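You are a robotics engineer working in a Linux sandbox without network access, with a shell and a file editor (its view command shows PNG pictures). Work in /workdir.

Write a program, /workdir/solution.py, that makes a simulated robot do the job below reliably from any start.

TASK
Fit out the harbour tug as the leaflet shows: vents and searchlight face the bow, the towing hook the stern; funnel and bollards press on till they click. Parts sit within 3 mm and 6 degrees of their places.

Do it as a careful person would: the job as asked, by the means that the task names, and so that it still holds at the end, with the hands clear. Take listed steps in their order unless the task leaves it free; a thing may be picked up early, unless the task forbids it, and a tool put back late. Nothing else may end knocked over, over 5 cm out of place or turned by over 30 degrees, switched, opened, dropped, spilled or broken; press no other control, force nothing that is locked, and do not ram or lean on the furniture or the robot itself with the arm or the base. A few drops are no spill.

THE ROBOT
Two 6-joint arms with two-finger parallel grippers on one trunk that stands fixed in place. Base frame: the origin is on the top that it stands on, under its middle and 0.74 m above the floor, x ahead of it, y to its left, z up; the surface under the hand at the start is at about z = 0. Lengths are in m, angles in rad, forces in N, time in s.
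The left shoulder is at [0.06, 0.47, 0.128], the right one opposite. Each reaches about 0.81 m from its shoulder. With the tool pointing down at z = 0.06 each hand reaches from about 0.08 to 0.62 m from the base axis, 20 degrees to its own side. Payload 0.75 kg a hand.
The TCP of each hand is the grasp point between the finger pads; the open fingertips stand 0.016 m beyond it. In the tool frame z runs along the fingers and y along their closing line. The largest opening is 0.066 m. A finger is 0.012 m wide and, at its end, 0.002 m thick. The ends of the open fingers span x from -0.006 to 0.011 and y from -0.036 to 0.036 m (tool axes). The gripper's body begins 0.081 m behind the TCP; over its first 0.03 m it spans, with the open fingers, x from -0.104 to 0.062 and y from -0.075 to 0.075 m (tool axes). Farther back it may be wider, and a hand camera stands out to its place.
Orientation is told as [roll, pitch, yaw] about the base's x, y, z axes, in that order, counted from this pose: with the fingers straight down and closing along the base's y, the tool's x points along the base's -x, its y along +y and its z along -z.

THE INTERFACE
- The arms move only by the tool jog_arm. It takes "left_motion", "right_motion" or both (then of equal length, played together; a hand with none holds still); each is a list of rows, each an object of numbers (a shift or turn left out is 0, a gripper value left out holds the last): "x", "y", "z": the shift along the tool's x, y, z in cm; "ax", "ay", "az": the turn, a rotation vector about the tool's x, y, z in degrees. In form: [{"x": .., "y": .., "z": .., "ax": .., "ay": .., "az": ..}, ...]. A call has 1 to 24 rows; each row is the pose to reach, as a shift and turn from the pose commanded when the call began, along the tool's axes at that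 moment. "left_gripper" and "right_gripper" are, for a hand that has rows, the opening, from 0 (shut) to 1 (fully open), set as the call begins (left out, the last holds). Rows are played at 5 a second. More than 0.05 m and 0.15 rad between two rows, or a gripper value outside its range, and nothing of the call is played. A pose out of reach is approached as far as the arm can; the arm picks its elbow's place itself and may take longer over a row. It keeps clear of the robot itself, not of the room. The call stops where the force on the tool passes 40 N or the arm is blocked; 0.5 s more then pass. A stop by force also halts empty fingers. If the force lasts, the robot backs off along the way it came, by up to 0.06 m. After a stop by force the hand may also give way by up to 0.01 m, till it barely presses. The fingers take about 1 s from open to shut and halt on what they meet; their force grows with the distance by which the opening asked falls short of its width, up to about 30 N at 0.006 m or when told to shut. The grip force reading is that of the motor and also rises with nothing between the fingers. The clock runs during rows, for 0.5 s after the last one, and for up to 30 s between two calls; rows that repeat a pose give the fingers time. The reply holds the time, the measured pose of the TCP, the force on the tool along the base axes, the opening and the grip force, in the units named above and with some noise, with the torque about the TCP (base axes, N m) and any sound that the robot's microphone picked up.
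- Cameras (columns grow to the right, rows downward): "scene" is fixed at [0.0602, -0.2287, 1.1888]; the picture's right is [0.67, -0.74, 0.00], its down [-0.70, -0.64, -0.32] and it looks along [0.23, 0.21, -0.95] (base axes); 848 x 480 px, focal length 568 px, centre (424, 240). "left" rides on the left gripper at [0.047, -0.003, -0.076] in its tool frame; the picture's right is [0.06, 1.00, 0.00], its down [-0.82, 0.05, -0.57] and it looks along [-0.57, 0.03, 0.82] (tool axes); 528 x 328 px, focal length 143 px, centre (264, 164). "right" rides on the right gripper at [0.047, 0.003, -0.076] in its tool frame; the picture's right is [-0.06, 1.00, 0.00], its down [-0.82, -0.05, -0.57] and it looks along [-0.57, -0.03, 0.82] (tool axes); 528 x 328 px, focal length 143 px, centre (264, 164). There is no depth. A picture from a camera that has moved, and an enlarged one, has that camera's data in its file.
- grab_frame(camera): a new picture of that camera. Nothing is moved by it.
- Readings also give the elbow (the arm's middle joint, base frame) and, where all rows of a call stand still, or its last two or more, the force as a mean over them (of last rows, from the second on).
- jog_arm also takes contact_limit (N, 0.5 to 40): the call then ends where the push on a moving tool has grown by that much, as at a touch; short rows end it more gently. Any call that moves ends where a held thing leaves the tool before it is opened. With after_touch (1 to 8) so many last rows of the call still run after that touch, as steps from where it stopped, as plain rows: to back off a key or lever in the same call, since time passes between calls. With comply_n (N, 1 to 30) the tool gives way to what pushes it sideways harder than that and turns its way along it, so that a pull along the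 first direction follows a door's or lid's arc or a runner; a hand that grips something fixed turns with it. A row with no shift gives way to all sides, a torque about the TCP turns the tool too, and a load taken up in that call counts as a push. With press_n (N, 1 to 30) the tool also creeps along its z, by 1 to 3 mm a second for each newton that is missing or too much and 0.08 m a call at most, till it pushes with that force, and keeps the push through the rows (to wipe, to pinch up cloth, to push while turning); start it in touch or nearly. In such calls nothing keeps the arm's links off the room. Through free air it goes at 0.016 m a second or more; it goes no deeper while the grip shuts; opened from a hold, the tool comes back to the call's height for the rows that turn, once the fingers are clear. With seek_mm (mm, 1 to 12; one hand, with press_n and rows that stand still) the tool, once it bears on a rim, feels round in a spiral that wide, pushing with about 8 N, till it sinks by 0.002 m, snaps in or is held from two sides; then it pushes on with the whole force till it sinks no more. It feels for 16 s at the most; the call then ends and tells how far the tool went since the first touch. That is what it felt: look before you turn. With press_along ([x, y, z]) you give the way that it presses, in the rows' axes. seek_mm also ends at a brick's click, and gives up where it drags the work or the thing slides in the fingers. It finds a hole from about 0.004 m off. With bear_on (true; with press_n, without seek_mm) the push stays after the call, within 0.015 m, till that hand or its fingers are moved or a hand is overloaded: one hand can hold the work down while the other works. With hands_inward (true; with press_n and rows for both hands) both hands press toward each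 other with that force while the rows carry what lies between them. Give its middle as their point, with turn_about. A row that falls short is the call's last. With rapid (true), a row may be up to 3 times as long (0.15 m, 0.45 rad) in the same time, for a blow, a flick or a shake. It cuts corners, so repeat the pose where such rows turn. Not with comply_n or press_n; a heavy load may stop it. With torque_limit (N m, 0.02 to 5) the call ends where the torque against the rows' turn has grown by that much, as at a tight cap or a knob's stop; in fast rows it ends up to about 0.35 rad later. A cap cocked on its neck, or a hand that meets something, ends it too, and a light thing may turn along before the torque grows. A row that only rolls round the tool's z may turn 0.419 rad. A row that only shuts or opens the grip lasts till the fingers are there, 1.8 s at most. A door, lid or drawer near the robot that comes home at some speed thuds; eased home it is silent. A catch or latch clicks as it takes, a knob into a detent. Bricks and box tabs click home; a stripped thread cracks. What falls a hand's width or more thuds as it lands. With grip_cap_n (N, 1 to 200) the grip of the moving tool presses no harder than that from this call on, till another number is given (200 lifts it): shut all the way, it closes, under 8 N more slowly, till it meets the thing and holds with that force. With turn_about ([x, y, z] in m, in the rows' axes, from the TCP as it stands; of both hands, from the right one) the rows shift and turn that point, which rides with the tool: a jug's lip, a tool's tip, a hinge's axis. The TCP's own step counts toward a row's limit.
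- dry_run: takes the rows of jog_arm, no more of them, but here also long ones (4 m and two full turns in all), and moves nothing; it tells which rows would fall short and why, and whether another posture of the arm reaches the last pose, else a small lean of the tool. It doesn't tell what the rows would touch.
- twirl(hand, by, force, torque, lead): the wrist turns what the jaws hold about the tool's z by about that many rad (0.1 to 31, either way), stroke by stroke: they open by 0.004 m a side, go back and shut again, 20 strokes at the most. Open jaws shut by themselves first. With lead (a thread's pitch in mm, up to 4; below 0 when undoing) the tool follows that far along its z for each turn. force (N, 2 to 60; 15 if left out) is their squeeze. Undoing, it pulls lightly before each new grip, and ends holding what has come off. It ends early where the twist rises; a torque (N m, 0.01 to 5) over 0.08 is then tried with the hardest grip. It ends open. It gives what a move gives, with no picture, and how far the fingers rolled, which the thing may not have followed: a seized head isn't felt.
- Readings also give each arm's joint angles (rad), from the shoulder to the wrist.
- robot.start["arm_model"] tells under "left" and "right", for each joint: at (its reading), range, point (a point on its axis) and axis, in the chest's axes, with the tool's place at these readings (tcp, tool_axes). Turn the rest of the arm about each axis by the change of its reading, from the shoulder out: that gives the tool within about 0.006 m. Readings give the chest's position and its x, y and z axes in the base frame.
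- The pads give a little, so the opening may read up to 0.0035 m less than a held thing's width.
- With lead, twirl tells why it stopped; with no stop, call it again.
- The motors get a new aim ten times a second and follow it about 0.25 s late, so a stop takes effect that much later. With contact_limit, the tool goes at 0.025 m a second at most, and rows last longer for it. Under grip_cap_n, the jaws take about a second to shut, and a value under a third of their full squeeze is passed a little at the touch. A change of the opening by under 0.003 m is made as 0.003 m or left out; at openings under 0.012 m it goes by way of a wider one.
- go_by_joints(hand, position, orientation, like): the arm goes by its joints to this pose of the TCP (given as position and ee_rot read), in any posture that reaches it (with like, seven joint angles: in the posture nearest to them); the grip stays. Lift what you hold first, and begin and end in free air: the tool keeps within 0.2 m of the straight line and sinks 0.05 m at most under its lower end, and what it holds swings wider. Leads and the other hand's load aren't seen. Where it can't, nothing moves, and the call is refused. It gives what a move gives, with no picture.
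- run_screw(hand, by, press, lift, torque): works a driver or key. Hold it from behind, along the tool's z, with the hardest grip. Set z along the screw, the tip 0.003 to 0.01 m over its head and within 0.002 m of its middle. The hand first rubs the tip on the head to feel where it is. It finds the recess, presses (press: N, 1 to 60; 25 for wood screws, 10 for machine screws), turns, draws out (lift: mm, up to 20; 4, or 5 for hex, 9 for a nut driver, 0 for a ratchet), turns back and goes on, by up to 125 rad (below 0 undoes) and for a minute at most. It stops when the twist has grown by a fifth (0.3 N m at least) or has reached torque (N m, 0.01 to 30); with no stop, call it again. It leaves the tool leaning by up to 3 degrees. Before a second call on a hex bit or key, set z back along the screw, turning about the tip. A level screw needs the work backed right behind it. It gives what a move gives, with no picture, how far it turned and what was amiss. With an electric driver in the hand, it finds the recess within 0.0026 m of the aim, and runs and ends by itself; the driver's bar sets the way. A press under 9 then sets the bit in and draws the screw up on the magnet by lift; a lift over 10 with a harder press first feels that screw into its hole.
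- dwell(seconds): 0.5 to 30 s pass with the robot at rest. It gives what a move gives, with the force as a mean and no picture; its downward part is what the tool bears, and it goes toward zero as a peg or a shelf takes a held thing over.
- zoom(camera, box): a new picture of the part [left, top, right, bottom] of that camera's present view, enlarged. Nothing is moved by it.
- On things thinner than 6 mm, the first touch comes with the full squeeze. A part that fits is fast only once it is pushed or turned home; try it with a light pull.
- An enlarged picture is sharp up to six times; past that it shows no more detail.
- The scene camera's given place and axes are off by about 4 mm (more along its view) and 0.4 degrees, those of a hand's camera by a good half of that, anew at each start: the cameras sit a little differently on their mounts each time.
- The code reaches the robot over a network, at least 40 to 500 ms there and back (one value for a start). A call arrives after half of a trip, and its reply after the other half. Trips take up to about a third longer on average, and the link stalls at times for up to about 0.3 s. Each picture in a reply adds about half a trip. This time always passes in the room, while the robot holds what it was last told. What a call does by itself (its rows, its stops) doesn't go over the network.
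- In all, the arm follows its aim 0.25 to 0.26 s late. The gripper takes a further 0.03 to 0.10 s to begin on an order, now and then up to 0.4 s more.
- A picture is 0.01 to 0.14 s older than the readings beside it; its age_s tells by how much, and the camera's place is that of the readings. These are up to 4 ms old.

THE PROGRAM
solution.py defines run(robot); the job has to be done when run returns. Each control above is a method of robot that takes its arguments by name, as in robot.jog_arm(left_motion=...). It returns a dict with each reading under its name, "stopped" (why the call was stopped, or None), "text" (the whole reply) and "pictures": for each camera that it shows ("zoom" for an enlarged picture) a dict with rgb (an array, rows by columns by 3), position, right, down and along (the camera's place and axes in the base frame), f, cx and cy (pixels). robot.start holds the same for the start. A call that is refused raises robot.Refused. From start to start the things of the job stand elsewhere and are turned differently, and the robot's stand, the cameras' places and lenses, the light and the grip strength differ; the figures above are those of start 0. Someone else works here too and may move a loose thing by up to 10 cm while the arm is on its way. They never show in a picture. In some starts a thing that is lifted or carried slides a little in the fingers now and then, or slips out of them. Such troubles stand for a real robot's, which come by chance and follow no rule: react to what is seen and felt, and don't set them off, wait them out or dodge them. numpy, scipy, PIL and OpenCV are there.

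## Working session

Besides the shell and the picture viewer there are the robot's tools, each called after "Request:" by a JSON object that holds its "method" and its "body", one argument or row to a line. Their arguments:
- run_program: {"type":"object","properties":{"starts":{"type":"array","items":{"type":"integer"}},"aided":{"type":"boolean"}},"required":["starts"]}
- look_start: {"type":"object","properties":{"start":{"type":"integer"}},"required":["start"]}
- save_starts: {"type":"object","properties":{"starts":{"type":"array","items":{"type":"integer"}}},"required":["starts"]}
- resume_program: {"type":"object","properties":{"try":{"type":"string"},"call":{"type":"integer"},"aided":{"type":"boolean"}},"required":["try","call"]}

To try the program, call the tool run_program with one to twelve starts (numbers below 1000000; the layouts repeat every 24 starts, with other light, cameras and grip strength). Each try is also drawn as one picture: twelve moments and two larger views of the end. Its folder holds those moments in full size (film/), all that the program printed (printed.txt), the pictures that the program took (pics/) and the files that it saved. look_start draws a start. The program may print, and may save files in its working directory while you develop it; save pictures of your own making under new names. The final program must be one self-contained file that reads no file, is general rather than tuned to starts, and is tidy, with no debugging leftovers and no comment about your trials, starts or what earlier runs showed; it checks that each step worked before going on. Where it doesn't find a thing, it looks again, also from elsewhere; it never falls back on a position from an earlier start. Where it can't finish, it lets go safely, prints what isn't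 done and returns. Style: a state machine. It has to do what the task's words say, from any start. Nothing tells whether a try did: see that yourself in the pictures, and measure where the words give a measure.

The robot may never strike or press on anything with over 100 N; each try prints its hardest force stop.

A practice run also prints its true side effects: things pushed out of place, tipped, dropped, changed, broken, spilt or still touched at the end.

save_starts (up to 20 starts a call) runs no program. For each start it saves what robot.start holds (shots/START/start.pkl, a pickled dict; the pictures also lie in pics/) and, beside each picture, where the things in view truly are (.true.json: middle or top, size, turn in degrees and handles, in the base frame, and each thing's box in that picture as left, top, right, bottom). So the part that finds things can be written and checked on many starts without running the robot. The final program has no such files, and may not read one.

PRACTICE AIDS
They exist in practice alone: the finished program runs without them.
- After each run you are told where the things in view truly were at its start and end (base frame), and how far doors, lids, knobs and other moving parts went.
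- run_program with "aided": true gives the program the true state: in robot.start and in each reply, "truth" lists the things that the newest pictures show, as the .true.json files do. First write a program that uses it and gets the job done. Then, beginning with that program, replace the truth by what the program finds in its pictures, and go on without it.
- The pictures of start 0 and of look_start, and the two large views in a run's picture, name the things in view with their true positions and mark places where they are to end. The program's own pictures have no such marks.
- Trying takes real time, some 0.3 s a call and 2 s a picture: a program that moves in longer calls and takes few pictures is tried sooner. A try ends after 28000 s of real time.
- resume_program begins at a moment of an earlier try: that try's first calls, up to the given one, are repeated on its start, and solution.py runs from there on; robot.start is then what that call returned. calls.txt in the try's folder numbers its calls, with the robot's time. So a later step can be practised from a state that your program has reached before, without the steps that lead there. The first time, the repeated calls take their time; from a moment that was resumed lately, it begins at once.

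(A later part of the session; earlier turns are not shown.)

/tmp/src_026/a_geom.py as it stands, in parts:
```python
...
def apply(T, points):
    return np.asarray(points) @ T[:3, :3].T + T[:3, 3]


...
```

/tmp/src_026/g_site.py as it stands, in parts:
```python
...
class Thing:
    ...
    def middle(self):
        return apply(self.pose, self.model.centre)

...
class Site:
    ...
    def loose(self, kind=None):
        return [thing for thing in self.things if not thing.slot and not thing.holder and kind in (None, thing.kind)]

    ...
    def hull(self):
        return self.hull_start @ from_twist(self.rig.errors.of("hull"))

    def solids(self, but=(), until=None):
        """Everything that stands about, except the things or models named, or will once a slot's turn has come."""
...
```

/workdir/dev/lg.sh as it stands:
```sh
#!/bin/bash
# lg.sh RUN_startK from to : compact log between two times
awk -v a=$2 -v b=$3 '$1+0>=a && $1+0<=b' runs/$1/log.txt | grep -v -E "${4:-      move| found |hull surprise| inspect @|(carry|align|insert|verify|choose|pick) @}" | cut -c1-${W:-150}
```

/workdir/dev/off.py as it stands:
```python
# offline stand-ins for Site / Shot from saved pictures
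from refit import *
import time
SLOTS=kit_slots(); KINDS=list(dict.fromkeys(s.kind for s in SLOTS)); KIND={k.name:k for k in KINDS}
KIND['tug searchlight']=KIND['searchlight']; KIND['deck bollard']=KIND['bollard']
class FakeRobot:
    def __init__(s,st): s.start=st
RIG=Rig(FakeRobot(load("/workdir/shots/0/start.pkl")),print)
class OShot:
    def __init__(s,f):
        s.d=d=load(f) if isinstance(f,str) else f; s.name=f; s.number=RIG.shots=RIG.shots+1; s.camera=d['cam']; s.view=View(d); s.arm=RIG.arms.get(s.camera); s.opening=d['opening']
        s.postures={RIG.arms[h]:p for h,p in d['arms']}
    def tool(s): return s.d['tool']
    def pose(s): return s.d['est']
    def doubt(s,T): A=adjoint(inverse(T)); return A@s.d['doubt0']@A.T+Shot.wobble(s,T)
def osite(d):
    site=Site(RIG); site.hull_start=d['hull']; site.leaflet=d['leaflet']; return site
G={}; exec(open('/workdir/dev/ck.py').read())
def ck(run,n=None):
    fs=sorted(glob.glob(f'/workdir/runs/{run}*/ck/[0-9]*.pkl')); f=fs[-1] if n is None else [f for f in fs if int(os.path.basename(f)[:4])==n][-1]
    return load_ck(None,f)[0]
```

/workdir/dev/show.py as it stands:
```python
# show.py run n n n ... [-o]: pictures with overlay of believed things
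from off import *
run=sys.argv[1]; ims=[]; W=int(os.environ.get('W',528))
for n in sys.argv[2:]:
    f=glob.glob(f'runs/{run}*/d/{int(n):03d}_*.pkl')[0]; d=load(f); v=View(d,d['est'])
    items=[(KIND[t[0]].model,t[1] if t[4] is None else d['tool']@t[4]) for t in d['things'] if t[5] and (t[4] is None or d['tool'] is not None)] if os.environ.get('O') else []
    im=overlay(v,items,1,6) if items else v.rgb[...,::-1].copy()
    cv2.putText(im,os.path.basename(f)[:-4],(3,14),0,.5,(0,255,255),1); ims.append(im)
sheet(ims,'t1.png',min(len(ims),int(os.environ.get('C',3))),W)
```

View /workdir/t1.png

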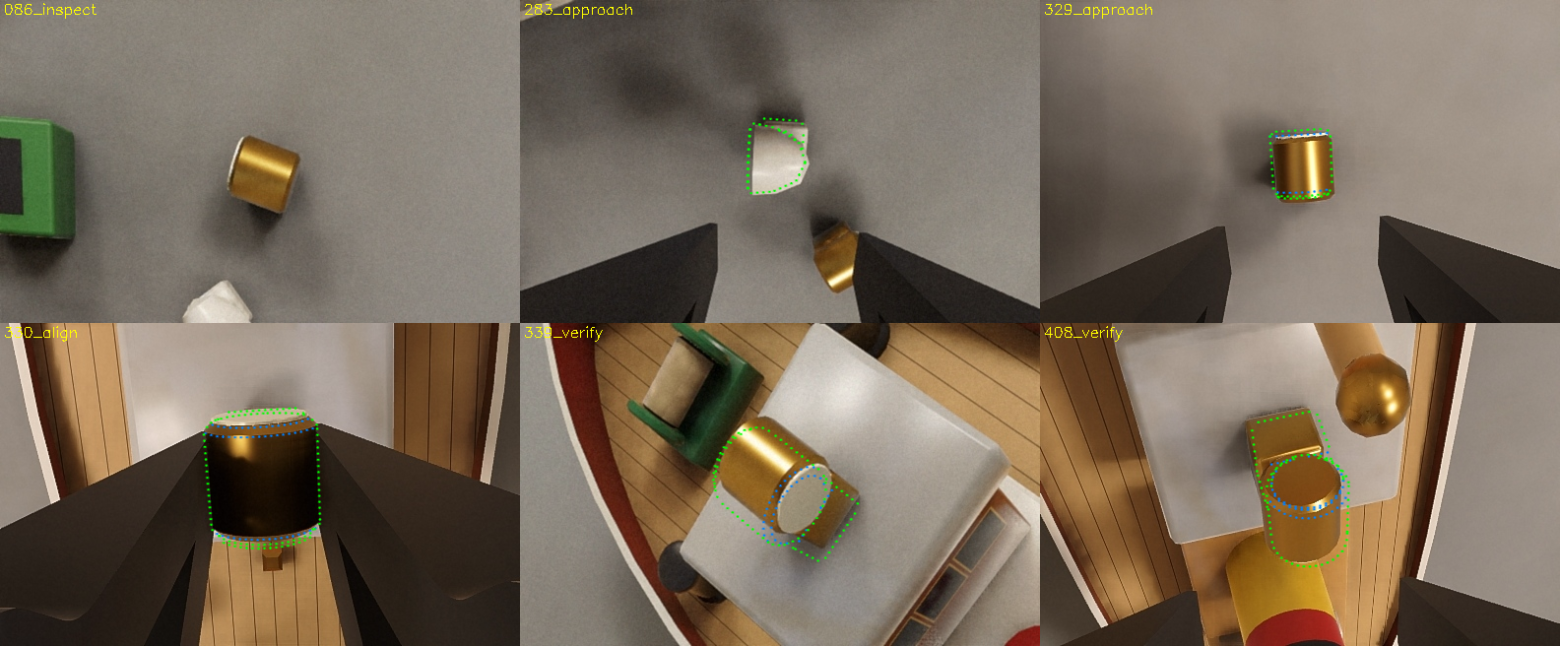

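```bash
cd /workdir; grep -v -E "      move|hull surprise| inspect @|(carry|align|insert|verify|choose|pick) @| bear | ground|TRY| grip | seated" runs/026_start13/log.txt | awk '$1+0>=225 && $1+0<=420 || $1+0>790' | cut -c1-150 | uniq -f1 | head -60; O=1 C=3 W=520 python3 dev/show.py 026_start13 $(ls runs/026_start13/d | grep shove | cut -c1-3 | sed 's/^0*//') $(ls runs/026_start13/d | tail -3 | cut -c1-3)
```

```text
 233.6 review @239
 235.8 review @242
 237.2 review @245
 237.2 review @247
 237.2 plan_move @249
 237.2 shove @249
 237.2 EVENT shove towing post
 264.6 look_about @257
 264.6 EVENT look_about towing post
 264.6 search_deck @258
 264.6 plan_move @258
 264.6 approach @258 lifeboat left w25 [8d o14 c1.5 sk0|8d o14 c0.1] stage [477.  49.  15.]
 274.1    #158 confirm lifeboat sup0.97 n216 tint0.52 sh1.00 s219 [-2.7  3.6 -3.   0.4  0.9  0.1]
 283.5    grasp True lifeboat w 23.1 of 25.3
 292.7 set_down @275
 299.7 plan_move @281
 299.7 shove @281
 299.7 EVENT shove bollard
 310.9 plan_move @285
 310.9 shove @285
 310.9 EVENT shove bollard
 322.5 look_about @292
 322.5 EVENT look_about bollard
 322.5    #165 found cowl vent [318. 266.  22.] up1.0 sh1.00 True
 322.5 search_deck @299
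 322.5 survey @299
 332.9    #173 found bollard [200.   1.   7.] up0.0 sh1.00 False
 332.9    #177 found searchlight [ 192. -212.   13.] up1.0 sh1.00 False
 332.9    #177 found bollard [ 230. -158.    7.] up0.0 sh1.00 False
 332.9    #179 found engine casing [128. 113.  29.] up-0.0 sh0.67 False
 332.9    #179 found bollard [200.   1.   7.] up0.0 sh1.00 False
 332.9    #179 found bollard [ 230. -158.    7.] up0.0 sh1.00 False
 350.1    #187 found searchlight [ 192. -214.   13.] up1.0 sh1.00 True
 350.1    #190 found bollard [ 231. -159.    7.] up0.0 sh1.00 True
 354.5    #195 found bollard [199.   0.   7.] up0.0 sh1.00 True
 369.6    #206 found wheelhouse roof [592. -83.  19.] up-0.9 sh0.64 True
 408.7    #221 found bollard [199.   1.   7.] up0.0 sh0.91 True
 417.2    #230 found wheelhouse roof [ 523. -283.   10.] up1.0 sh0.98 True
 804.3 plan_move @635
 817.3 plan_move @642
 829.0 plan_move @648
 840.9 plan_move @654
 852.5 plan_move @660
 864.0 plan_move @666
 876.1 plan_move @672
 887.8 plan_move @678
 899.4 plan_move @684
 911.5 plan_move @690
 923.1 give_up @696
 923.1 EVENT give_up 
 923.1 finish @696
 927.3 report @697
```

View /workdir/t1.png

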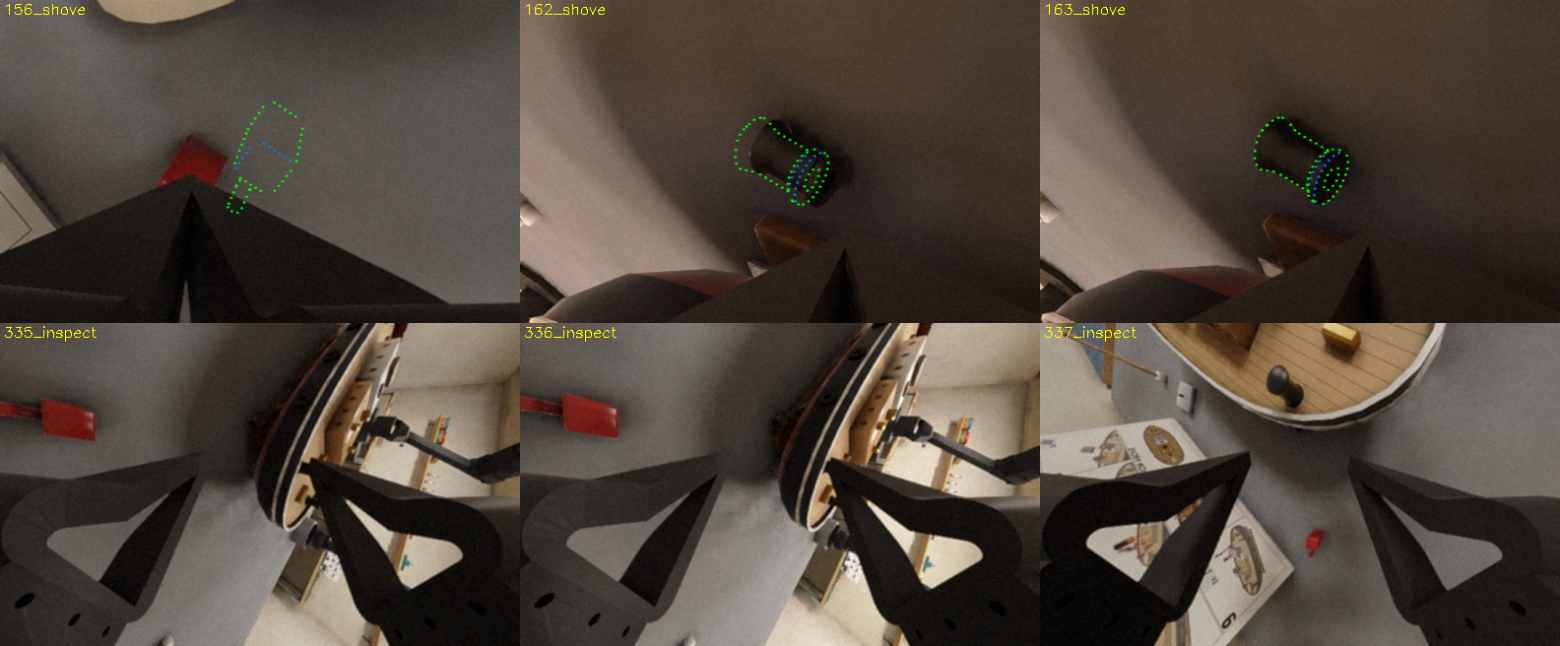

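```bash
cd /workdir; sed -i 's/ s.number=RIG.shots=RIG.shots+1;//' dev/off.py; cat dev/plan_view.py; cat dev/j6.py; ls runs/026_start13/ck | tr '\n' ' ' | cut -c1-900; echo; grep -v -E "      move|hull surprise| inspect @|(carry|align|insert|verify|choose|pick) @| bear | ground|TRY| grip | seated|review" runs/026_start23/log.txt | awk '$1+0>=280 && $1+0<=400 || $1+0>680' | cut -c1-150 | uniq -f1 | head -50
```

```text
from off import *
RUNS={0:('016_start0',),5:('016_start5',),8:('016_start8',)}
def first(i):
    fs=sorted(glob.glob(f'/workdir/runs/{"016" if i in (0,5,8) else "021"}_start{i}/ck/*_choose.pkl')); job=load_ck(None,fs[0])[0]
    K={s.kind.name:s.kind for s in job.site.slots}; job.site.slots=kit_slots()
    for s in job.site.slots: s.kind=K[s.kind.name]
    return job
def draw(site,S=600,mark=()):
    im=np.full((int(.8*S),int(1.0*S),3),235,np.uint8); px=lambda p:np.int32(np.c_[(.5-p[:,1])*S,(.72-p[:,0])*S])
    for s,T in site.solids(site.things):
        cv2.polylines(im,[cv2.convexHull(px(apply(T,s.corners)))],True,(150,150,150))
    for t in site.things:
        for s in t.model.solids: cv2.polylines(im,[cv2.convexHull(px(apply(t.pose,s.corners)))],True,(0,0,255) if t in mark else (90,0,0))
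        cv2.putText(im,t.kind.name.split()[-1][:4],tuple(map(int,px(t.middle()[None])[0]+[6,-6])),0,.33,(0,110,0))
    return im
if __name__=='__main__':
    ims=[]
    for i in range(12):
        job=first(i); site=job.site; E=[]
        for o in truth(i):
            if o['name'] not in KIND: continue
            k=KIND[o['name']]; T=true_pose(o,k.model); t=min([t for t in site.things if t.kind.name==k.name],key=lambda t:np.linalg.norm(t.middle()-o['centre']))
            d=(t.middle()-o['centre'])*1e3; a=min(gap(T,t.pose@e)[1] for e in k.equals)/DEG; E.append(d)
            if a>5 or np.linalg.norm(d)>9: print(i,k.name,d.round(1),round(a,1),t.sure)
        print(i,'hull',site.hull()[:2,3].round(3),'mean',np.mean(E,0).round(1),'sd',np.std(E,0).round(1))
        im=draw(site); cv2.putText(im,str(i),(5,20),0,.7,(0,0,0),2); ims.append(im)
    sheet(ims,'t1.png',3)
from j4 import *
if sys.argv[1]=='real':
    R=[]
    for i in range(12):
        site=first(i).site; c=Cover(HULL.placed(site.hull()))
        for t in site.things:
            P=apply(t.pose,t.model.points); loc=apply(inverse(site.hull()),t.middle())
            R.append((c.distance(P,.1).min()*1e3,min(np.linalg.norm((t.middle()-a.chain.base[:3,3])[:2]) for a in site.rig.arms.values()),loc[0]*1e3,loc[1]*1e3,t.kind.name))
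    print([(round(r[0]),round(r[2]),round(r[3]),r[4][-5:]) for r in sorted(R)[:24]]); print(np.round(sorted(r[1] for r in R)[-14:],3)); print(sum(r[0]<40 for r in R)/12, [(round(r[2]),round(r[3]),r[4][-5:]) for r in sorted(R,key=lambda r:-r[1])[:14]])
    print([first(i).site.hull()[:2,3].round(3).tolist() for i in range(12)])
else:
    rng=np.random.default_rng(int(sys.argv[1])); t0=time.time(); n=0; bad=[]; sites=[first(i).site for i in range(12)]; C=[]
    while time.time()-t0<float(sys.argv[2]):
        site=sites[rng.integers(12)]; arms=list(site.rig.arms.values()); slot=site.slots[rng.integers(20)]; k=slot.kind; room=Room(site.solids(site.things))
        T=frame([rng.uniform(.15,.55),rng.uniform(-.35,.35),0],rot_z(rng.uniform(0,6.28)))@k.usual[0]; th=Thing(k,T,None)
        d=Cover(HULL.placed(site.hull())).distance(apply(T,k.model.points),.1).min(); loc=apply(inverse(site.hull()),th.middle())
        if not .008<d<.04 or min(np.linalg.norm((th.middle()-a.chain.base[:3,3])[:2]) for a in arms)>.625: continue
        if Cover(HULL.placed(site.hull())).distance(th.middle()[None]*[1,1,0]+.07*UP,.1)[0]<.008: continue
        n+=1; c=least_cost(arms,source_of(arms,room,th)); C.append(c)
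        if c>10: print(k.name,f'{c:.1f} d{d*1e3:.0f}',(loc[:2]*1e3).round(),th.middle()[:2].round(3),flush=True)
    print(n,np.percentile(np.minimum(C,99),[50,70,80,90,95]).round(1))
0018_survey.pkl 0143_choose.pkl 0156_align.pkl 0166_verify.pkl 0168_choose.pkl 0178_align.pkl 0190_verify.pkl 0192_choose.pkl 0203_align.pkl 0205_align.pkl 0216_verify.pkl 0218_choose.pkl 0227_align.pkl 0237_verify.pkl 0239_choose.pkl 0240_verify.pkl 0242_choose.pkl 0243_verify.pkl 0245_choose.pkl 0245_verify.pkl 0247_choose.pkl 0247_verify.pkl 0249_choose.pkl 0257_look_about.pkl 0258_choose.pkl 0258_search_deck.pkl 0271_align.pkl 0273_align.pkl 0281_choose.pkl 0285_choose.pkl 0292_look_about.pkl 0299_search_deck.pkl 0299_survey.pkl 0383_choose.pkl 0397_align.pkl 0409_verify.pkl 0411_choose.pkl 0422_align.pkl 0434_verify.pkl 0436_choose.pkl 0438_verify.pkl 0440_choose.pkl 0442_verify.pkl 0444_choose.pkl 0456_align.pkl 0463_choose.pkl 0473_align.pkl 0485_verify.pkl 0498_verify.pkl 0500_choose.pkl 0513_align.pkl 0520_choose.pkl 0532_align.pkl 0543_verify.pkl 0556_verify.pkl 0558_choose.pkl

 300.0 plan_move @239
 300.0 shove @239
 300.0 EVENT shove lifeboat
 324.5 look_about @247
 324.5 EVENT look_about lifeboat
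 324.5    #133 found lifeboat [457. 131.  14.] up1.0 sh1.00 True
 324.5 search_deck @249
 324.5 plan_move @249
 324.5 approach @249 engine casing left w58 [0d o8 c0.0 sk0|0d o8 c0.0] seat [307. 491.  23.]
 332.7    #134 confirm engine casing sup0.86 n294 tint0.90 sh1.00 s491 [-0.3  0.3  0.5 -0.  -0.2 -0.1]
 341.9    grasp True engine casing w 57.1 of 58.0
 357.0 plan_move @270
 357.0 approach @270 deckhouse right w58 [22d o8 c0.6 sk0|23d o8 c1.0] seat [ 560. -255.   25.]
 367.8    #140 confirm deckhouse sup0.89 n371 tint0.79 sh1.00 s600 [ 2.7  0.   1.8  0.2 -0.3 -0.4]
 376.9    grasp True deckhouse w 57.1 of 58.0
 686.9    grasp True bollard w 13.4 of 12.0
 737.2 press @502
 755.7    HEAR True press
 755.7    TEXT heard: snap
 755.7    click True bollard F 24
 760.6 plan_move @515
 760.6 approach @515 anchor winch right w28 [0d o14 c0.0 sk0|0d o14 c0.0] seat [ 331. -263.   14.]
 764.3    #202 confirm anchor winch sup0.68 n298 tint0.68 sh1.00 s153 [ 1.8  2.7  1.   0.3  0.  -0.1]
 773.1    grasp True anchor winch w 26.9 of 28.0
 791.3 plan_move @537
 803.0    #209 found lifeboat [457. 132.  13.] up1.0 sh1.00 True
 803.0 plan_move @542
 807.2    #211 found lifeboat [457. 131.  13.] up1.0 sh1.00 True
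 807.2 plan_move @545
 812.1    #213 found lifeboat [457. 131.  14.] up1.0 sh1.00 True
 812.1 plan_move @548
 817.2    #215 found lifeboat [457. 132.  13.] up1.0 sh1.00 True
 817.2 plan_move @551
 821.3    #217 found lifeboat [457. 132.  13.] up1.0 sh1.00 True
 821.3 plan_move @554
 825.5    #219 found lifeboat [457. 132.  13.] up1.0 sh1.00 True
 825.5 plan_move @557
 830.3    #221 found lifeboat [457. 132.  13.] up1.0 sh1.00 True
 830.3 plan_move @560
 835.1    #223 found lifeboat [458. 130.  14.] up1.0 sh1.00 True
 835.1 plan_move @563
 839.3    #225 found lifeboat [457. 132.  13.] up1.0 sh1.00 True
 839.3 plan_move @566
 843.3    #227 found lifeboat [457. 132.  13.] up1.0 sh1.00 True
 843.3 plan_move @569
 847.5    #229 found lifeboat [457. 132.  13.] up1.0 sh1.00 True
 847.5 plan_move @572
 852.5    #231 found lifeboat [458. 131.  15.] up1.0 sh1.00 True
 852.5 plan_move @575
 856.7    #233 found lifeboat [457. 132.  13.] up1.0 sh1.00 True
```

```bash
cd /workdir; cat > dev/pv2.py <<'EOF'
# pv2.py RUN:CK ... : zoomed plan views round the hull
from off import *
def draw(site,S=1500,mark=(),extra=()):
    c=site.hull()[:2,3]; im=np.full((int(.36*S),int(.62*S),3),235,np.uint8); px=lambda p:np.int32(np.c_[(c[1]+.31-p[:,1])*S,(c[0]+.27-p[:,0])*S])
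    for s,T in site.solids(site.things):
        P=apply(T,s.corners); cv2.polylines(im,[cv2.convexHull(px(P))],True,(150,150,150) if P[:,2].max()>.03 else (0,140,220))
    for t in site.things:
        for s in t.model.solids: cv2.polylines(im,[cv2.convexHull(px(apply(t.pose,s.corners)))],True,(0,0,255) if t in mark else (90,0,0))
        cv2.putText(im,t.kind.name.split()[-1][:4],tuple(map(int,px(t.middle()[None])[0]+[10,-10])),0,.4,(0,110,0))
    for P,col in extra: cv2.polylines(im,[px(P)],False,col,2)
    return im
if __name__=='__main__':
    ims=[]
    for a in sys.argv[1:]:
        r,n=a.split(':'); site=ck(r,int(n)).site; im=draw(site); cv2.putText(im,a,(5,20),0,.6,(0,0,0),1); ims.append(im)
        for t in site.loose():
            if t.middle()[0]>site.hull()[0,3] and abs(t.middle()[1]-site.hull()[1,3])<.3: print(a,t.kind.name,(t.middle()*1e3).round())
    cv2.imwrite('t1.png',np.concatenate([np.concatenate(ims[k:k+2],1) for k in range(0,len(ims),2)],0))
EOF
python3 dev/pv2.py 026_start13:249 026_start13:285 026_start23:239 026_start23:537; grep -n "def hull" -A42 src/d_things.py
```

```text
36:def hull_model():
37-    """The hull on its stand: x runs to the bow, from between the hatches; z runs up from the table."""
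38-    stations = np.arange(23)
39-    x = 8 - 220 * np.cos(np.pi * stations / 22)
40-    y = [0, 12.84, 24.88, 36, 45.79, 54, 60.41, 64.97, 67.89, 69.41, 69.9, 69.9, 69.69, 68.09, 64.74, 59.3, 51.99,
41-         43.14, 33.12, 23.07, 13.26, 5.18, 0]
42-    z = DECK + np.interp(stations, [0, 12, 13, 14, 15, 16, 17, 18, 19, 22],
43-                         [6.94, 7.38, 8.15, 9.52, 11.2, 13.17, 15.29, 17.62, 19.12, 22.03])
44-    half = np.c_[x, y, z]
45-    outer = np.r_[half, half[-2:0:-1] * [1, -1, 1]]
46-    faces, corners = (unit(np.cross(UP, np.roll(outer, -1, 0) - np.roll(outer, k, 0))) for k in (0, 1))
47-    inner = outer - 3.15 * corners
48-    lines = [drawn_lines(inner, UP, tone=(0, 0, 1)), drawn_lines(outer, UP, faces, crease=0, tone=[-0.33] * 3)]
49-    lines += [drawn_lines(oblong(DECK, 93, 59, side * 50.5), UP, tone=(-1, 0, 0.6)) for side in (1, -1)]
50-    fittings = [pin(6, DECK, 8, x, side * y) for x, y in ((-157, 37), (130, 40)) for side in (1, -1)]
51-    fittings += [stud(length, width, DECK, 8, x)
52-                 for x, length, width in ((-167, 22, 6), (-111, 6, 6), (118, 6, 6), (163, 8, 18))]
53-    plan = outer[:, :2]
54-    rail = [prism(np.r_[plan[[k - 1, k]], inner[[k, k - 1], :2]], DECK, outer[[k - 1, k, k, k - 1], 2])
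55-            for k in range(len(outer))]
56-    deck = [prism(clipped(plan + 2 * corners[:, :2], low, high), BAY_FLOOR, DECK) for low, high in (
57-        ((-300, -99), (-97, 99)), ((97, -99), (300, 99)), ((-97, 29.5), (97, 99)), ((-97, -99), (97, -29.5)),
58-        ((-4, -30), (4, 30)))]
59-    body = Solid([np.c_[plan[::2] * scale, np.full(22, z)] for z, scale in (
60-        (12, (0.72, 0.45)), (25, (0.85, 0.73)), (45, (0.96, 0.97)), (BAY_FLOOR, (1.0, 1.05)))])
61-    return Model(fittings, lines, rail + deck + [body, block(296, 96, 0, 8, x=4), block(350, 30, 0, 20, x=4)])
62-
63-
64-def clipped(outline, low, high):
65-    """The part of a convex outline that lies within a box."""
66-    box = np.float32([low, (high[0], low[1]), high, (low[0], high[1])])
67-    return cv2.intersectConvexConvex(np.float32(outline), box)[1][:, 0].astype(float)
68-
69-
70-def leaflet_model():
71-    """The leaflet on its prop, from the middle of its lower edge; x runs away from the reader."""
72-    lean = frame(axes=rot_y(-60 * DEG))
73-    return Model([block(299, 423, -1.5, 0, x=149.5, place=lean)], bulk=[block(190, 423, 0, 3, x=98)])
74-
75-
76-def ballast_weight(length=33.9, width=25.8, height=22, rounding=1):
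77-    return Model([block(length, width, 0, height, "lead", rounding)])
78-Traceback (most recent call last):
  File "/workdir/dev/pv2.py", line 15, in <module>
    r,n=a.split(':'); site=ck(r,int(n)).site; im=draw(site); cv2.putText(im,a,(5,20),0,.6,(0,0,0),1); ims.append(im)
                           ~~^^^^^^^^^^
  File "/workdir/dev/off.py", line 21, in ck
    return load_ck(None,f)[0]
           ~~~~~~~^^^^^^^^
  File "<string>", line 18, in load_ck
AttributeError: 'Job' object has no attribute 'g'
```

View /workdir/t1.png

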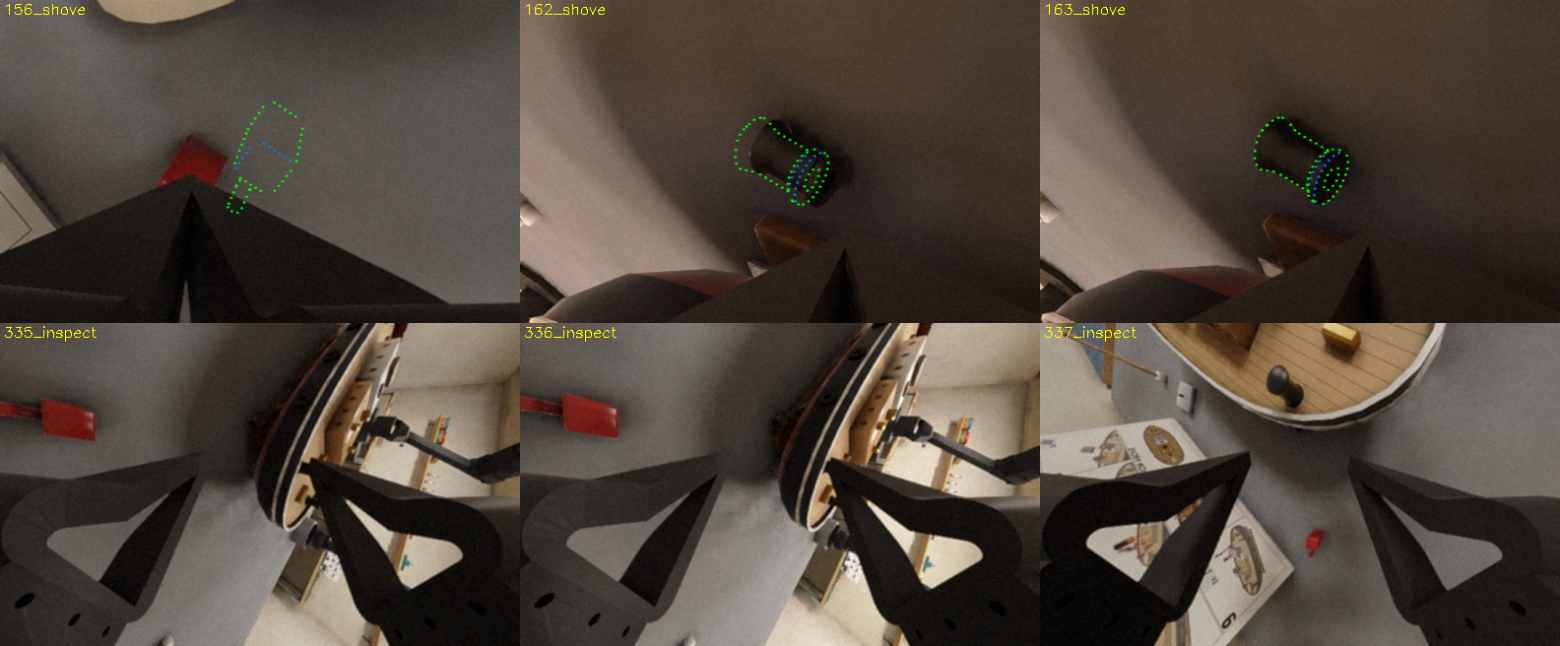

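```bash
cd /workdir; cat dev/ck.py; cat dev/j4.py
```

```text
import pickle,os,types,shutil
def save_ck(job,state,f):
    kinds={id(s.kind):('kind',s.kind.name) for s in job.site.slots}; kinds.update({id(s.kind.model):('model',s.kind.name) for s in job.site.slots})
    kinds[id(job.rig.robot)]=('robot',''); kinds[id(job.site.standing)]=('standing','')
    class P(pickle.Pickler):
        def persistent_id(s,o):
            if isinstance(o,(type,types.FunctionType)) and globals().get(o.__name__) is o: return ('global',o.__name__)
            return kinds.get(id(o))
    os.makedirs(os.path.dirname(f),exist_ok=True); job.rig.reading.pop('pictures',None)
    P(open(f,'wb')).dump((job,state,G.get('calls',0)))
def load_ck(robot,f):
    start=pickle.load(open(os.path.dirname(f)+'/start.pkl','rb')); fake=types.SimpleNamespace(start=start); fresh=Job(fake)
    if robot is not None: os.makedirs('ck',exist_ok=True); shutil.copy(os.path.dirname(f)+'/start.pkl','ck/start.pkl')
    K={s.kind.name:s.kind for s in fresh.site.slots}
    class U(pickle.Unpickler):
        def persistent_load(s,p):
            a,n=p; return {'global':lambda:globals()[n],'kind':lambda:K[n],'model':lambda:K[n].model,'robot':lambda:robot or fake,'standing':lambda:fresh.site.standing}[a]()
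    job,state,calls=U(open(f,'rb')).load(); th=Thing(fresh.site.slots[0].kind,np.eye(4),None)
    for o,n in [(job,fresh),(job.site,fresh.site),(job.rig,fresh.rig),*zip(job.arms,fresh.arms),*zip(job.site.slots,fresh.site.slots)]+[(t,th) for t in job.site.things]:
        for k,v in vars(n).items():
            if not hasattr(o,k): setattr(o,k,v)
    if robot is not None: job.rig.reading.update({k:v for k,v in robot.start.items() if k!='pictures'})
    return job,state,calls
from plan_view import *
def acc(m,a): return f"{np.arccos(-a.tool[2,2])/DEG:.0f}d o{(a.opening-m.width)*1000:.0f} c{a.cost:.1f}{' side' if len(a.loaded)>1 else ''}"
def tell(m): 
    sk=gap(m.take.tool@m.take.grip,m.thing.pose)[1]/DEG
    return f"{m.thing.kind.name.split()[-1]} {m.arm.side[0]} w{m.width*1000:.0f} [{acc(m,m.take)}{f' skew{sk:.0f}' if sk>1 else ''}|{acc(m,m.leave)}] {'seat' if m.target.seated else 'stage'+str(m.target.pose[:2,3].round(2))}"
def simulate(site,verbose=False):
    vetted=set()
    for n in range(50):
        step=min((s.step for s in site.slots if not s.thing),default=None)
        if step is None: return True
        move=None; t=time.time(); why=''
        if step>2:
            for th in site.loose():
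                if th not in vetted:
                    move=forestall(site,th)
                    if move: why='FORESTALL '+th.kind.name; break
                    vetted.add(th)
        if not move:
            best=(np.inf,None,None)
            for slot in [s for s in site.slots if s.step==step and not s.thing]:
                for th in site.loose(slot.kind):
                    if best[0]>3+3*slot.kind.clicks:
                        m,c=plan(site,th,slot); best=min(best,(c,m,slot),key=lambda e:e[0])
            c,move,slot=best
            if c>7:
                for th in [th for th in site.loose() if site.slots_for(th.kind)[0].step==step]:
                    m=make_room(site,th)
                    if m: move=m; why='ROOM '+th.kind.name; break
        if not move: print('  STUCK',step,[(th.kind.name,th.middle().round(3)) for th in site.loose() if site.slots_for(th.kind)[0].step==step]); return False
        if verbose or why or move.take.cost>3.5 or move.leave.cost>3.5 or time.time()-t>8: print('  ',why,tell(move),f'{time.time()-t:.0f}s')
        elif not move.target.seated: print('    +',move.thing.kind.name)
        th=move.thing; th.pose=move.target.pose
        if move.target.seated: th.slot=slot; slot.thing=th
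if __name__=='__main__':
    for i in map(int,sys.argv[1:]):
        site=first(i).site; t0=time.time(); print(i); simulate(site,os.environ.get('V')); print('  ',round(time.time()-t0),'s',flush=True)
```

```bash
cd /workdir; sed -i 's/^def ck(run,n=None):/Job.g=Job.hear\ndef ck(run,n=None):/' dev/off.py; python3 dev/pv2.py 026_start13:249 026_start13:285 026_start23:239 026_start23:537
```

```text
026_start13:249 mast [ 533. -403.   65.]
026_start13:249 bollard [ 399. -353.    7.]
026_start13:249 towing post [493. 113. -10.]
026_start13:249 lifeboat [477.  49.  15.]
026_start13:249 towing post [517. 105.  15.]
026_start13:249 bollard [449. -23.   8.]
026_start13:249 wheelhouse roof [ 522. -279.   11.]
026_start13:285 mast [ 533. -403.   65.]
026_start13:285 bollard [ 399. -353.    7.]
026_start13:285 towing post [517. 105.  15.]
026_start13:285 bollard [449. -28.   8.]
026_start13:285 wheelhouse roof [ 522. -279.   11.]
026_start23:239 bollard [525. 146.   7.]
026_start23:239 mast [ 469. -158.   65.]
026_start23:239 towing post [461.  89.  15.]
026_start23:239 wheelhouse roof [489. -12.  10.]
026_start23:239 lifeboat [455. 165.  14.]
026_start23:537 mast [ 469. -158.   65.]
026_start23:537 towing post [461.  89.  15.]
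026_start23:537 wheelhouse roof [489. -12.  10.]
026_start23:537 lifeboat [457. 131.  14.]
```

View /workdir/t1.png

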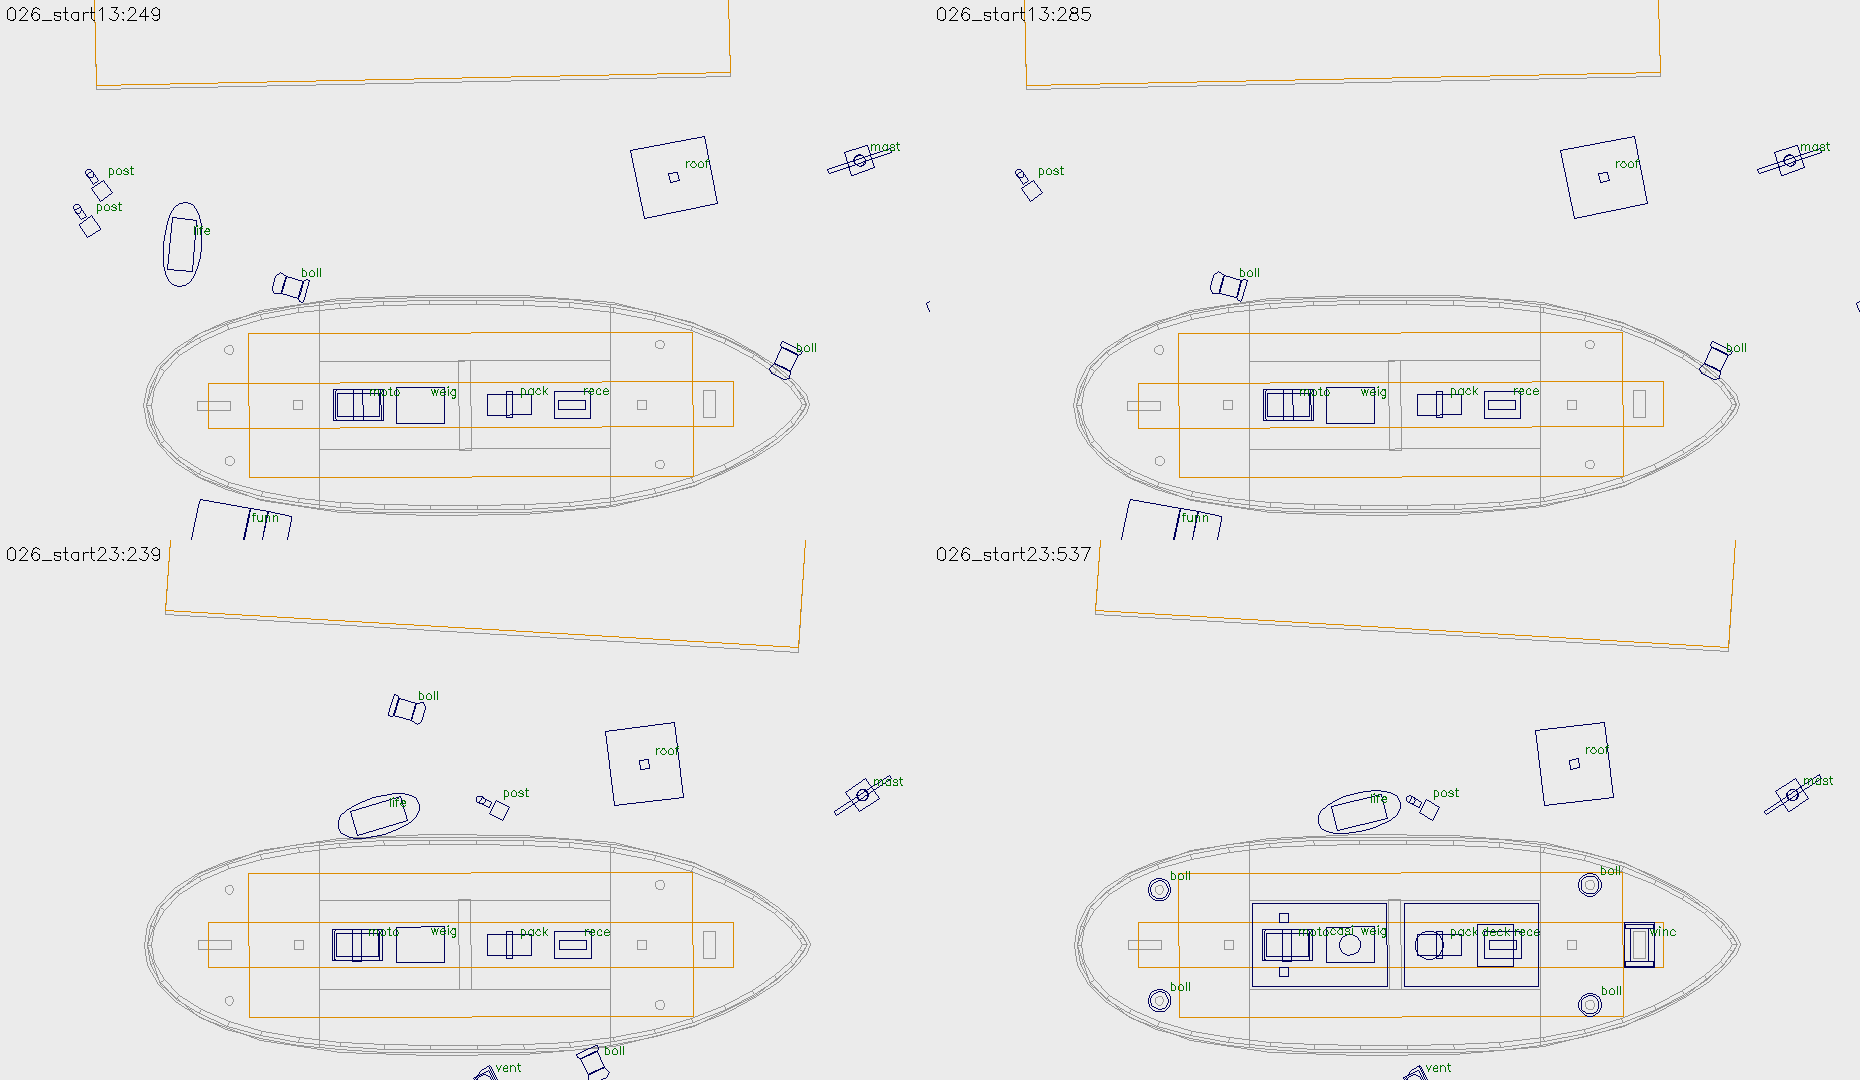

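```bash
cd /workdir; sed -n 170,218p src/d_things.py; for r in 025_start27 025_start28 025_start29 025_start32 025_start33 025_start34 026_start13 026_start14 026_start18 026_start19 026_start21 026_start23; do echo $r; grep -A14 "EVENT shove" runs/$r/log.txt | grep -E "EVENT shove|found|move " | cut -c1-75 | awk '/EVENT/{printf "\n%s", $0} /found/{printf " | %s",$0}' | tr -s ' ' | cut -c1-200; echo; done 2>/dev/null | grep -v '^$'
```

```text
def cowl_vent(foot=13, height=13, neck=9.6, axle=34.3, tip=-6.1, back=-4.1, narrow=9.7, middle=1.8, belly=15.6, front=8.1,
              mouth=17.1, throat=14.9):
    cowl = [(tip, 0.5), (back, narrow), (middle, belly), (front, mouth)]
    return Model([block(foot, foot, 0, height, "white", 1), turned([(height, neck), (axle, neck)], "white", sides=14, crease=0),
                  turned(cowl, "white", place=along_x(axle), crease=0),
                  turned([(front - 0.5, throat), (front + 0.1, throat)], "maroon", place=along_x(axle))])


def bollard(diameter=15, flange=2, foot=3.5, shaft=11.9, neck=15.5, brim=20, height=22, cap=15, crown=9.6, bore=6.6):
    return Model([turned([(0, diameter), (flange, diameter), (foot, shaft)], "black", sides=24, crease=0.7),
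                  turned([(foot, shaft), (neck, shaft)], "black", sides=24, seams=(0, 1)),
                  turned([(neck, shaft), (brim, cap), (height, crown)], "black", sides=24, seams=(0,))],
                 [drawn_lines(oval(0, bore), -UP, crease=2.0, tone=[0.58] * 3)])


def finger_solids(opening):
    """The fingers in the tool frame: blade, shank and carriage of each."""
    sections = ((16.3, -1.7, 8.5, 0, 0.8), (-19.2, -14.4, 15.6, 3.5, 13.2), (-45, -23, 26, 5, 24), (-81, -26, 29, 2, 41))
    solids = []
    for side in (1, -1):
        rings = [oblong(z, front - back, thick, (front + back) / 2, side * (opening / MM / 2 + inset + thick / 2))
                 for z, back, front, inset, thick in sections]
        solids += [Solid(rings[k:k + 2], crease=0.3) for k in range(3)]
    return solids


def finger_model(opening):
    solids = finger_solids(opening)
    model = Model(solids[::3], bulk=solids[1:3] + solids[4:])
    model.edges[(model.edges[:, 2] < 0) & (model.edges[:, 5] < 0), 13:15] = 0
    return model


def standing_things():
    """The camera's pole and the arms' feet, in the base frame."""
    pole = frame([0, 0, 0.09], rot_y(-17 * DEG))
    solids = [turned([(0, 104), (45, 104)], sides=12), turned([(45, 100), (100, 84)], sides=8),
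              turned([(0, 52), (700, 52)], sides=8, place=pole)]
    for y in (470, -470):
        solids += [turned([(0, 212), (12, 212)], x=60, y=y, sides=12), turned([(12, 136), (85, 136)], x=60, y=y, sides=12),
                   turned([(85, 112), (165, 112)], x=60, y=y, sides=12), block(150, 124, 0, 65, x=-50, y=y)]
    return [(solid, np.eye(4)) for solid in solids]


HULL, LEAFLET = hull_model(), leaflet_model()
HAND_BODY = [block(54, 152, -112, -81, x=1.5), block(86, 52, -150, -88, x=-63), block(44, 32, -105, -69, x=42),
             block(62, 72, -230, -112)]
LINK = block(76, 84, -35, 335)
025_start27
 244.7 EVENT shove lifeboat | 269.7 #92 found lifeboat [150. 362. 13.] up1.0 sh1.00 True
025_start28
 698.7 EVENT shove bollard | 715.1 #152 found bollard [108. 143. 6.] up-0.0 sh1.00 True
025_start29
 679.3 EVENT shove bollard | 700.3 #192 found bollard [105. 116. 7.] up-0.0 sh1.00 True
025_start32
 618.8 EVENT shove bollard | 633.7 #174 found bollard [144. -38. 7.] up-0.0 sh1.00 True
025_start33
 506.2 EVENT shove bollard | 524.2 #192 found bollard [472. -3. 8.] up0.0 sh1.00 True
025_start34
 680.9 EVENT shove bollard | 703.6 #164 found bollard [114. -91. 7.] up-0.0 sh1.00 True
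026_start13
 237.2 EVENT shove towing post
 299.7 EVENT shove bollard
 310.9 EVENT shove bollard | 322.5 #165 found cowl vent [318. 266. 22.] up1.0 sh1.00 True | 332.9 #173 found bollard [200. 1. 7.] up0.0 sh1.00 False | 332.9 #177 found searchlight [ 192. -212. 13.] up
026_start14
 331.1 EVENT shove bollard | 353.2 #116 found bollard [517. -17. 7.] up0.0 sh1.00 True
026_start18
 360.9 EVENT shove lifeboat | 386.4 #193 found lifeboat [122. 327. 12.] up1.0 sh0.92 True
026_start19
 366.6 EVENT shove lifeboat | 381.2 #131 found lifeboat [487. 22. 12.] up0.2 sh0.79 True
026_start21
1056.9 EVENT shove mast
1092.6 EVENT shove mast | 1129.3 #273 found mast [559. 69. 5.] up-0.1 sh0.99 True
026_start23
 300.0 EVENT shove lifeboat | 324.5 #133 found lifeboat [457. 131. 14.] up1.0 sh1.00 True
```

```bash
cd /workdir; X="hull surprise| inspect @|(carry|align|insert|verify|choose) @| ground"; echo 21; W=170 dev/lg.sh 026_start21 990 1060 "$X"; echo 19;  W=170 dev/lg.sh 026_start19 335 384 "$X"; echo 14;  W=170 dev/lg.sh 026_start14 678 706 "$X"; echo 20; W=170 dev/lg.sh 026_start20 315 339 "$X"
```

```text
21
 991.0       move [-0.2 -0.2 -0.5 -0.1 -0.1 -0. ] push 7 [-7.1, -7.8, 5.5]
 991.0    bear 7.0 left -0.5 at [ 1.3 -2.1 -0.6 -0.4  0.1 -0.1]
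 991.0    #248 grip sup0.76 n205 tint0.21 sh0.96 s34 [-0.  -0.  -0.1 -0.   0.6 -0.2] w 13.4
 991.0    TRY searchlight True 6 [ 1.3 -1.9 -0.5  0.2  0.   0.1] rise -0.5 lean 15
 992.0       move [ 1.2 -0.8  0.1  0.1  0.1  0. ] push 2 [-1.9, -3.8, 2.5]
 994.9       move [-0.2 -1.2 -1.1  0.2 -0.  -0.1]  
 994.9    #251 seated True searchlight sup0.82 n213 tint0.81 sh1.00 s87 [-0.2 -0.7 -1.   0.2 -0.1  0.6]
 994.9 plan_move @734
 994.9 approach @734 mast left w7 [15d o14 c0.8 sk0|15d o14 c0.3] stage [527.  75.  65.]
1007.2    #252 confirm mast sup0.72 n161 tint0.70 sh1.00 s198 [ 1.   0.7  0.1 -0.1  0.1 -2.4]
1007.2 pick @737
1008.2       move [ 1.2  0.6  0.1  0.1 -0.   0.1]  
1009.6       move [ 1.3  1.1 -0.1  0.1 -0.1 -0.2]  
1010.5       move [ 0.9  2.  -1.5  0.3  0.1 -0.2]  
1011.7       move [ 1.1 -0.6  1.1 -0.1 -0.1  0.3]  
1015.2 EVENT    grasp False mast w 0.0 of 6.8
1018.4       move [ 0.5 -0.  -1.3 -0.3 -0.3  0.1]  
1018.4 look_about @745
1018.4 EVENT look_about mast
1018.4    #255 found mast [582.  33.  17.] up0.1 sh0.69 False
1018.4 search_deck @748
1025.0    #257 found mast [586.  48.  17.] up0.1 sh0.61 False
1026.7    #259 found mast [579.  36.  17.] up0.1 sh0.67 True
1026.7 plan_move @755
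1026.7 approach @755 mast left w18 [18d o17 c6.2 side sk23|15d o14 c0.3] stage [579.  36.  17.]
1046.4    #260 confirm mast sup0.47 n119 tint0.66 sh0.70 s44 [-0.3 -2.   0.1  0.  -0.1 -5.5]
1046.4 look_about @758
1046.4 EVENT look_about mast
1046.4 search_deck @760
1046.4 survey @760
1051.3    #264 found mast [585.  37.  17.] up0.1 sh0.68 False
1056.9    #269 found mast [585.  48.  17.] up0.1 sh0.61 True
1056.9 plan_move @769
1056.9 shove @769
1056.9 EVENT shove mast
19
 336.2    #127 seated True radio receiver sup0.80 n239 tint0.42 sh1.00 s80 [ 0.2 -0.4 -0.4  0.2 -0.3  0.1]
 336.2 plan_move @240
 336.2 approach @240 lifeboat right w25 [23d o14 c6.3 sk22|8d o14 c0.1] stage [495.  -9.  14.]
 349.6    #128 confirm lifeboat sup0.90 n253 tint0.57 sh1.00 s230 [ 3.6  0.1  0.5  0.2  0.1 -0.1]
 349.6 pick @244
 351.2       move [-0.3  0.9 -1.1 -0.   0.1  0.2]  
 352.4       move [-0.2  0.5  0.  -0.  -0.2  0.1]  
 353.4       move [ 1.1  0.4  1.   0.3 -0.2 -0.3]  
 358.5    STOP jog_arm stopped in row 4 (right hand): the held thing left the tool; the commanded pose is now the measured one
 359.9 EVENT    grasp False lifeboat w 0.0 of 25.3
 362.8 EVENT TROUBLE pick lifeboat the arm was stopped
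 362.8 recover @251
 366.6 plan_move @254
 366.6 shove @254
 366.6 EVENT shove lifeboat
 372.3       move [ 0.3  0.5 -0.6  0.1  0.2  0.1]  
 374.7       move [-0.1 -0.5  0.4  0.1  0.2 -0. ]  
 375.8       move [-0.9  1.   0.4 -0.2 -0.3  0. ]  
 377.8       move [ 0.3 -1.   0.1  0.2  0.  -0.1]  
 379.2       move [ 1.1  0.5 -0.6 -0.   0.  -0. ]  
 381.2       move [-0.6 -0.5  0.2 -0.1 -0.1  0. ]  
 381.2 look_about @261
 381.2 EVENT look_about lifeboat
 381.2    #131 found lifeboat [487.  22.  12.] up0.2 sh0.79 True
 381.2 search_deck @263
 381.2 plan_move @263
 381.2 approach @263 lifeboat left w26 [11d o23 c12.4 sk30|11d o14 c1.6] stage [487.  22.  12.]
14
 680.0    #169 grip sup0.78 n149 tint0.87 sh0.95 s57 [-0.6 -0.2  2.2 -0.   2.4 -0. ] w 11.8
 680.0 set_down @456
 681.7       move [ 0.9  0.6 -0.3 -0.1  0.3  0.3]  
 682.8       move [0.4 0.6 0.6 0.2 0.2 0.3] push 1 [2.4, 1.2, 6.7]
 682.8    bear 1.0 left 0.6 at [ 0.4  0.7 -0.4  0.2  0.2  0.3]
 683.8       move [ 0.2  0.3  0.2  0.  -0.   0. ] push 0 [6.3, -1.0, -2.1]
 686.9       move [ 1.3  0.5 -0.8 -0.  -0.   0.1]  
 686.9 plan_move @461
 686.9 approach @461 bollard left w12 [52d o14 c3.4 sk0|38d o10 c2.7] seat [290. 360.   7.]
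 692.8    #171 confirm bollard sup0.86 n129 tint0.82 sh1.00 s94 [ 2.6 -2.3  0.9 -0.1  0.   0.5]
 692.8 pick @463
 694.3       move [-0.   2.  -0.8  0.1  0.3 -0.2]  
 695.4       move [-1.2  0.6 -2.1 -0.1  0.   0. ]  
 696.3       move [ 0.2  1.3 -0.7  0.   0.1 -0.2]  
 700.0    STOP jog_arm stopped in row 2 (left hand): the force on the tool passed its limit at 40 N (the readings are from after the stop); the commanded pose is now the 
 701.5    grasp True bollard w 12.5 of 12.0
 701.5 EVENT TROUBLE pick bollard the arm was stopped
 701.5 recover @469
20
 319.3    #137 seated True battery pack sup0.82 n184 tint0.69 sh0.95 s101 [-0.3  0.   0.  -0.   0.1  0.2]
 319.3 review @265
 321.6    #139 seated True radio receiver sup0.82 n241 tint0.45 sh1.00 s87 [ 0.   0.3 -0.5  0.1 -0.3 -0.3]
 321.6 plan_move @268
 321.6 approach @268 engine casing left w58 [0d o8 c0.0 sk0|0d o8 c0.0] seat [386. 439.  24.]
 332.8    #140 confirm engine casing sup0.86 n299 tint0.88 sh1.00 s505 [-2.9  4.2  0.   0.3 -0.   0.3]
 332.8 pick @271
 333.9       move [ 0.3 -0.  -0.3  0.2  0.1 -0.2]  
 335.1       move [-0.9 -0.4 -1.  -0.  -0.   0.2]  
 335.8       move [-0.4 -0.4 10.4 -0.  -0.1 -0.1]  
 336.8    STOP jog_arm stopped in row 1 (left hand): the force on the tool passed its limit at 42 N (the readings are from after the stop); the commanded pose is now the 
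 336.8       move [-0.5 -0.7 11.  -0.  -0.2 -0.2]  
 336.8 EVENT TROUBLE pick engine casing stopped in row 1 (left hand): the force on the tool passed its limit at 42 N (the readings are from after the stop); the commanded
 336.8 recover @275
```

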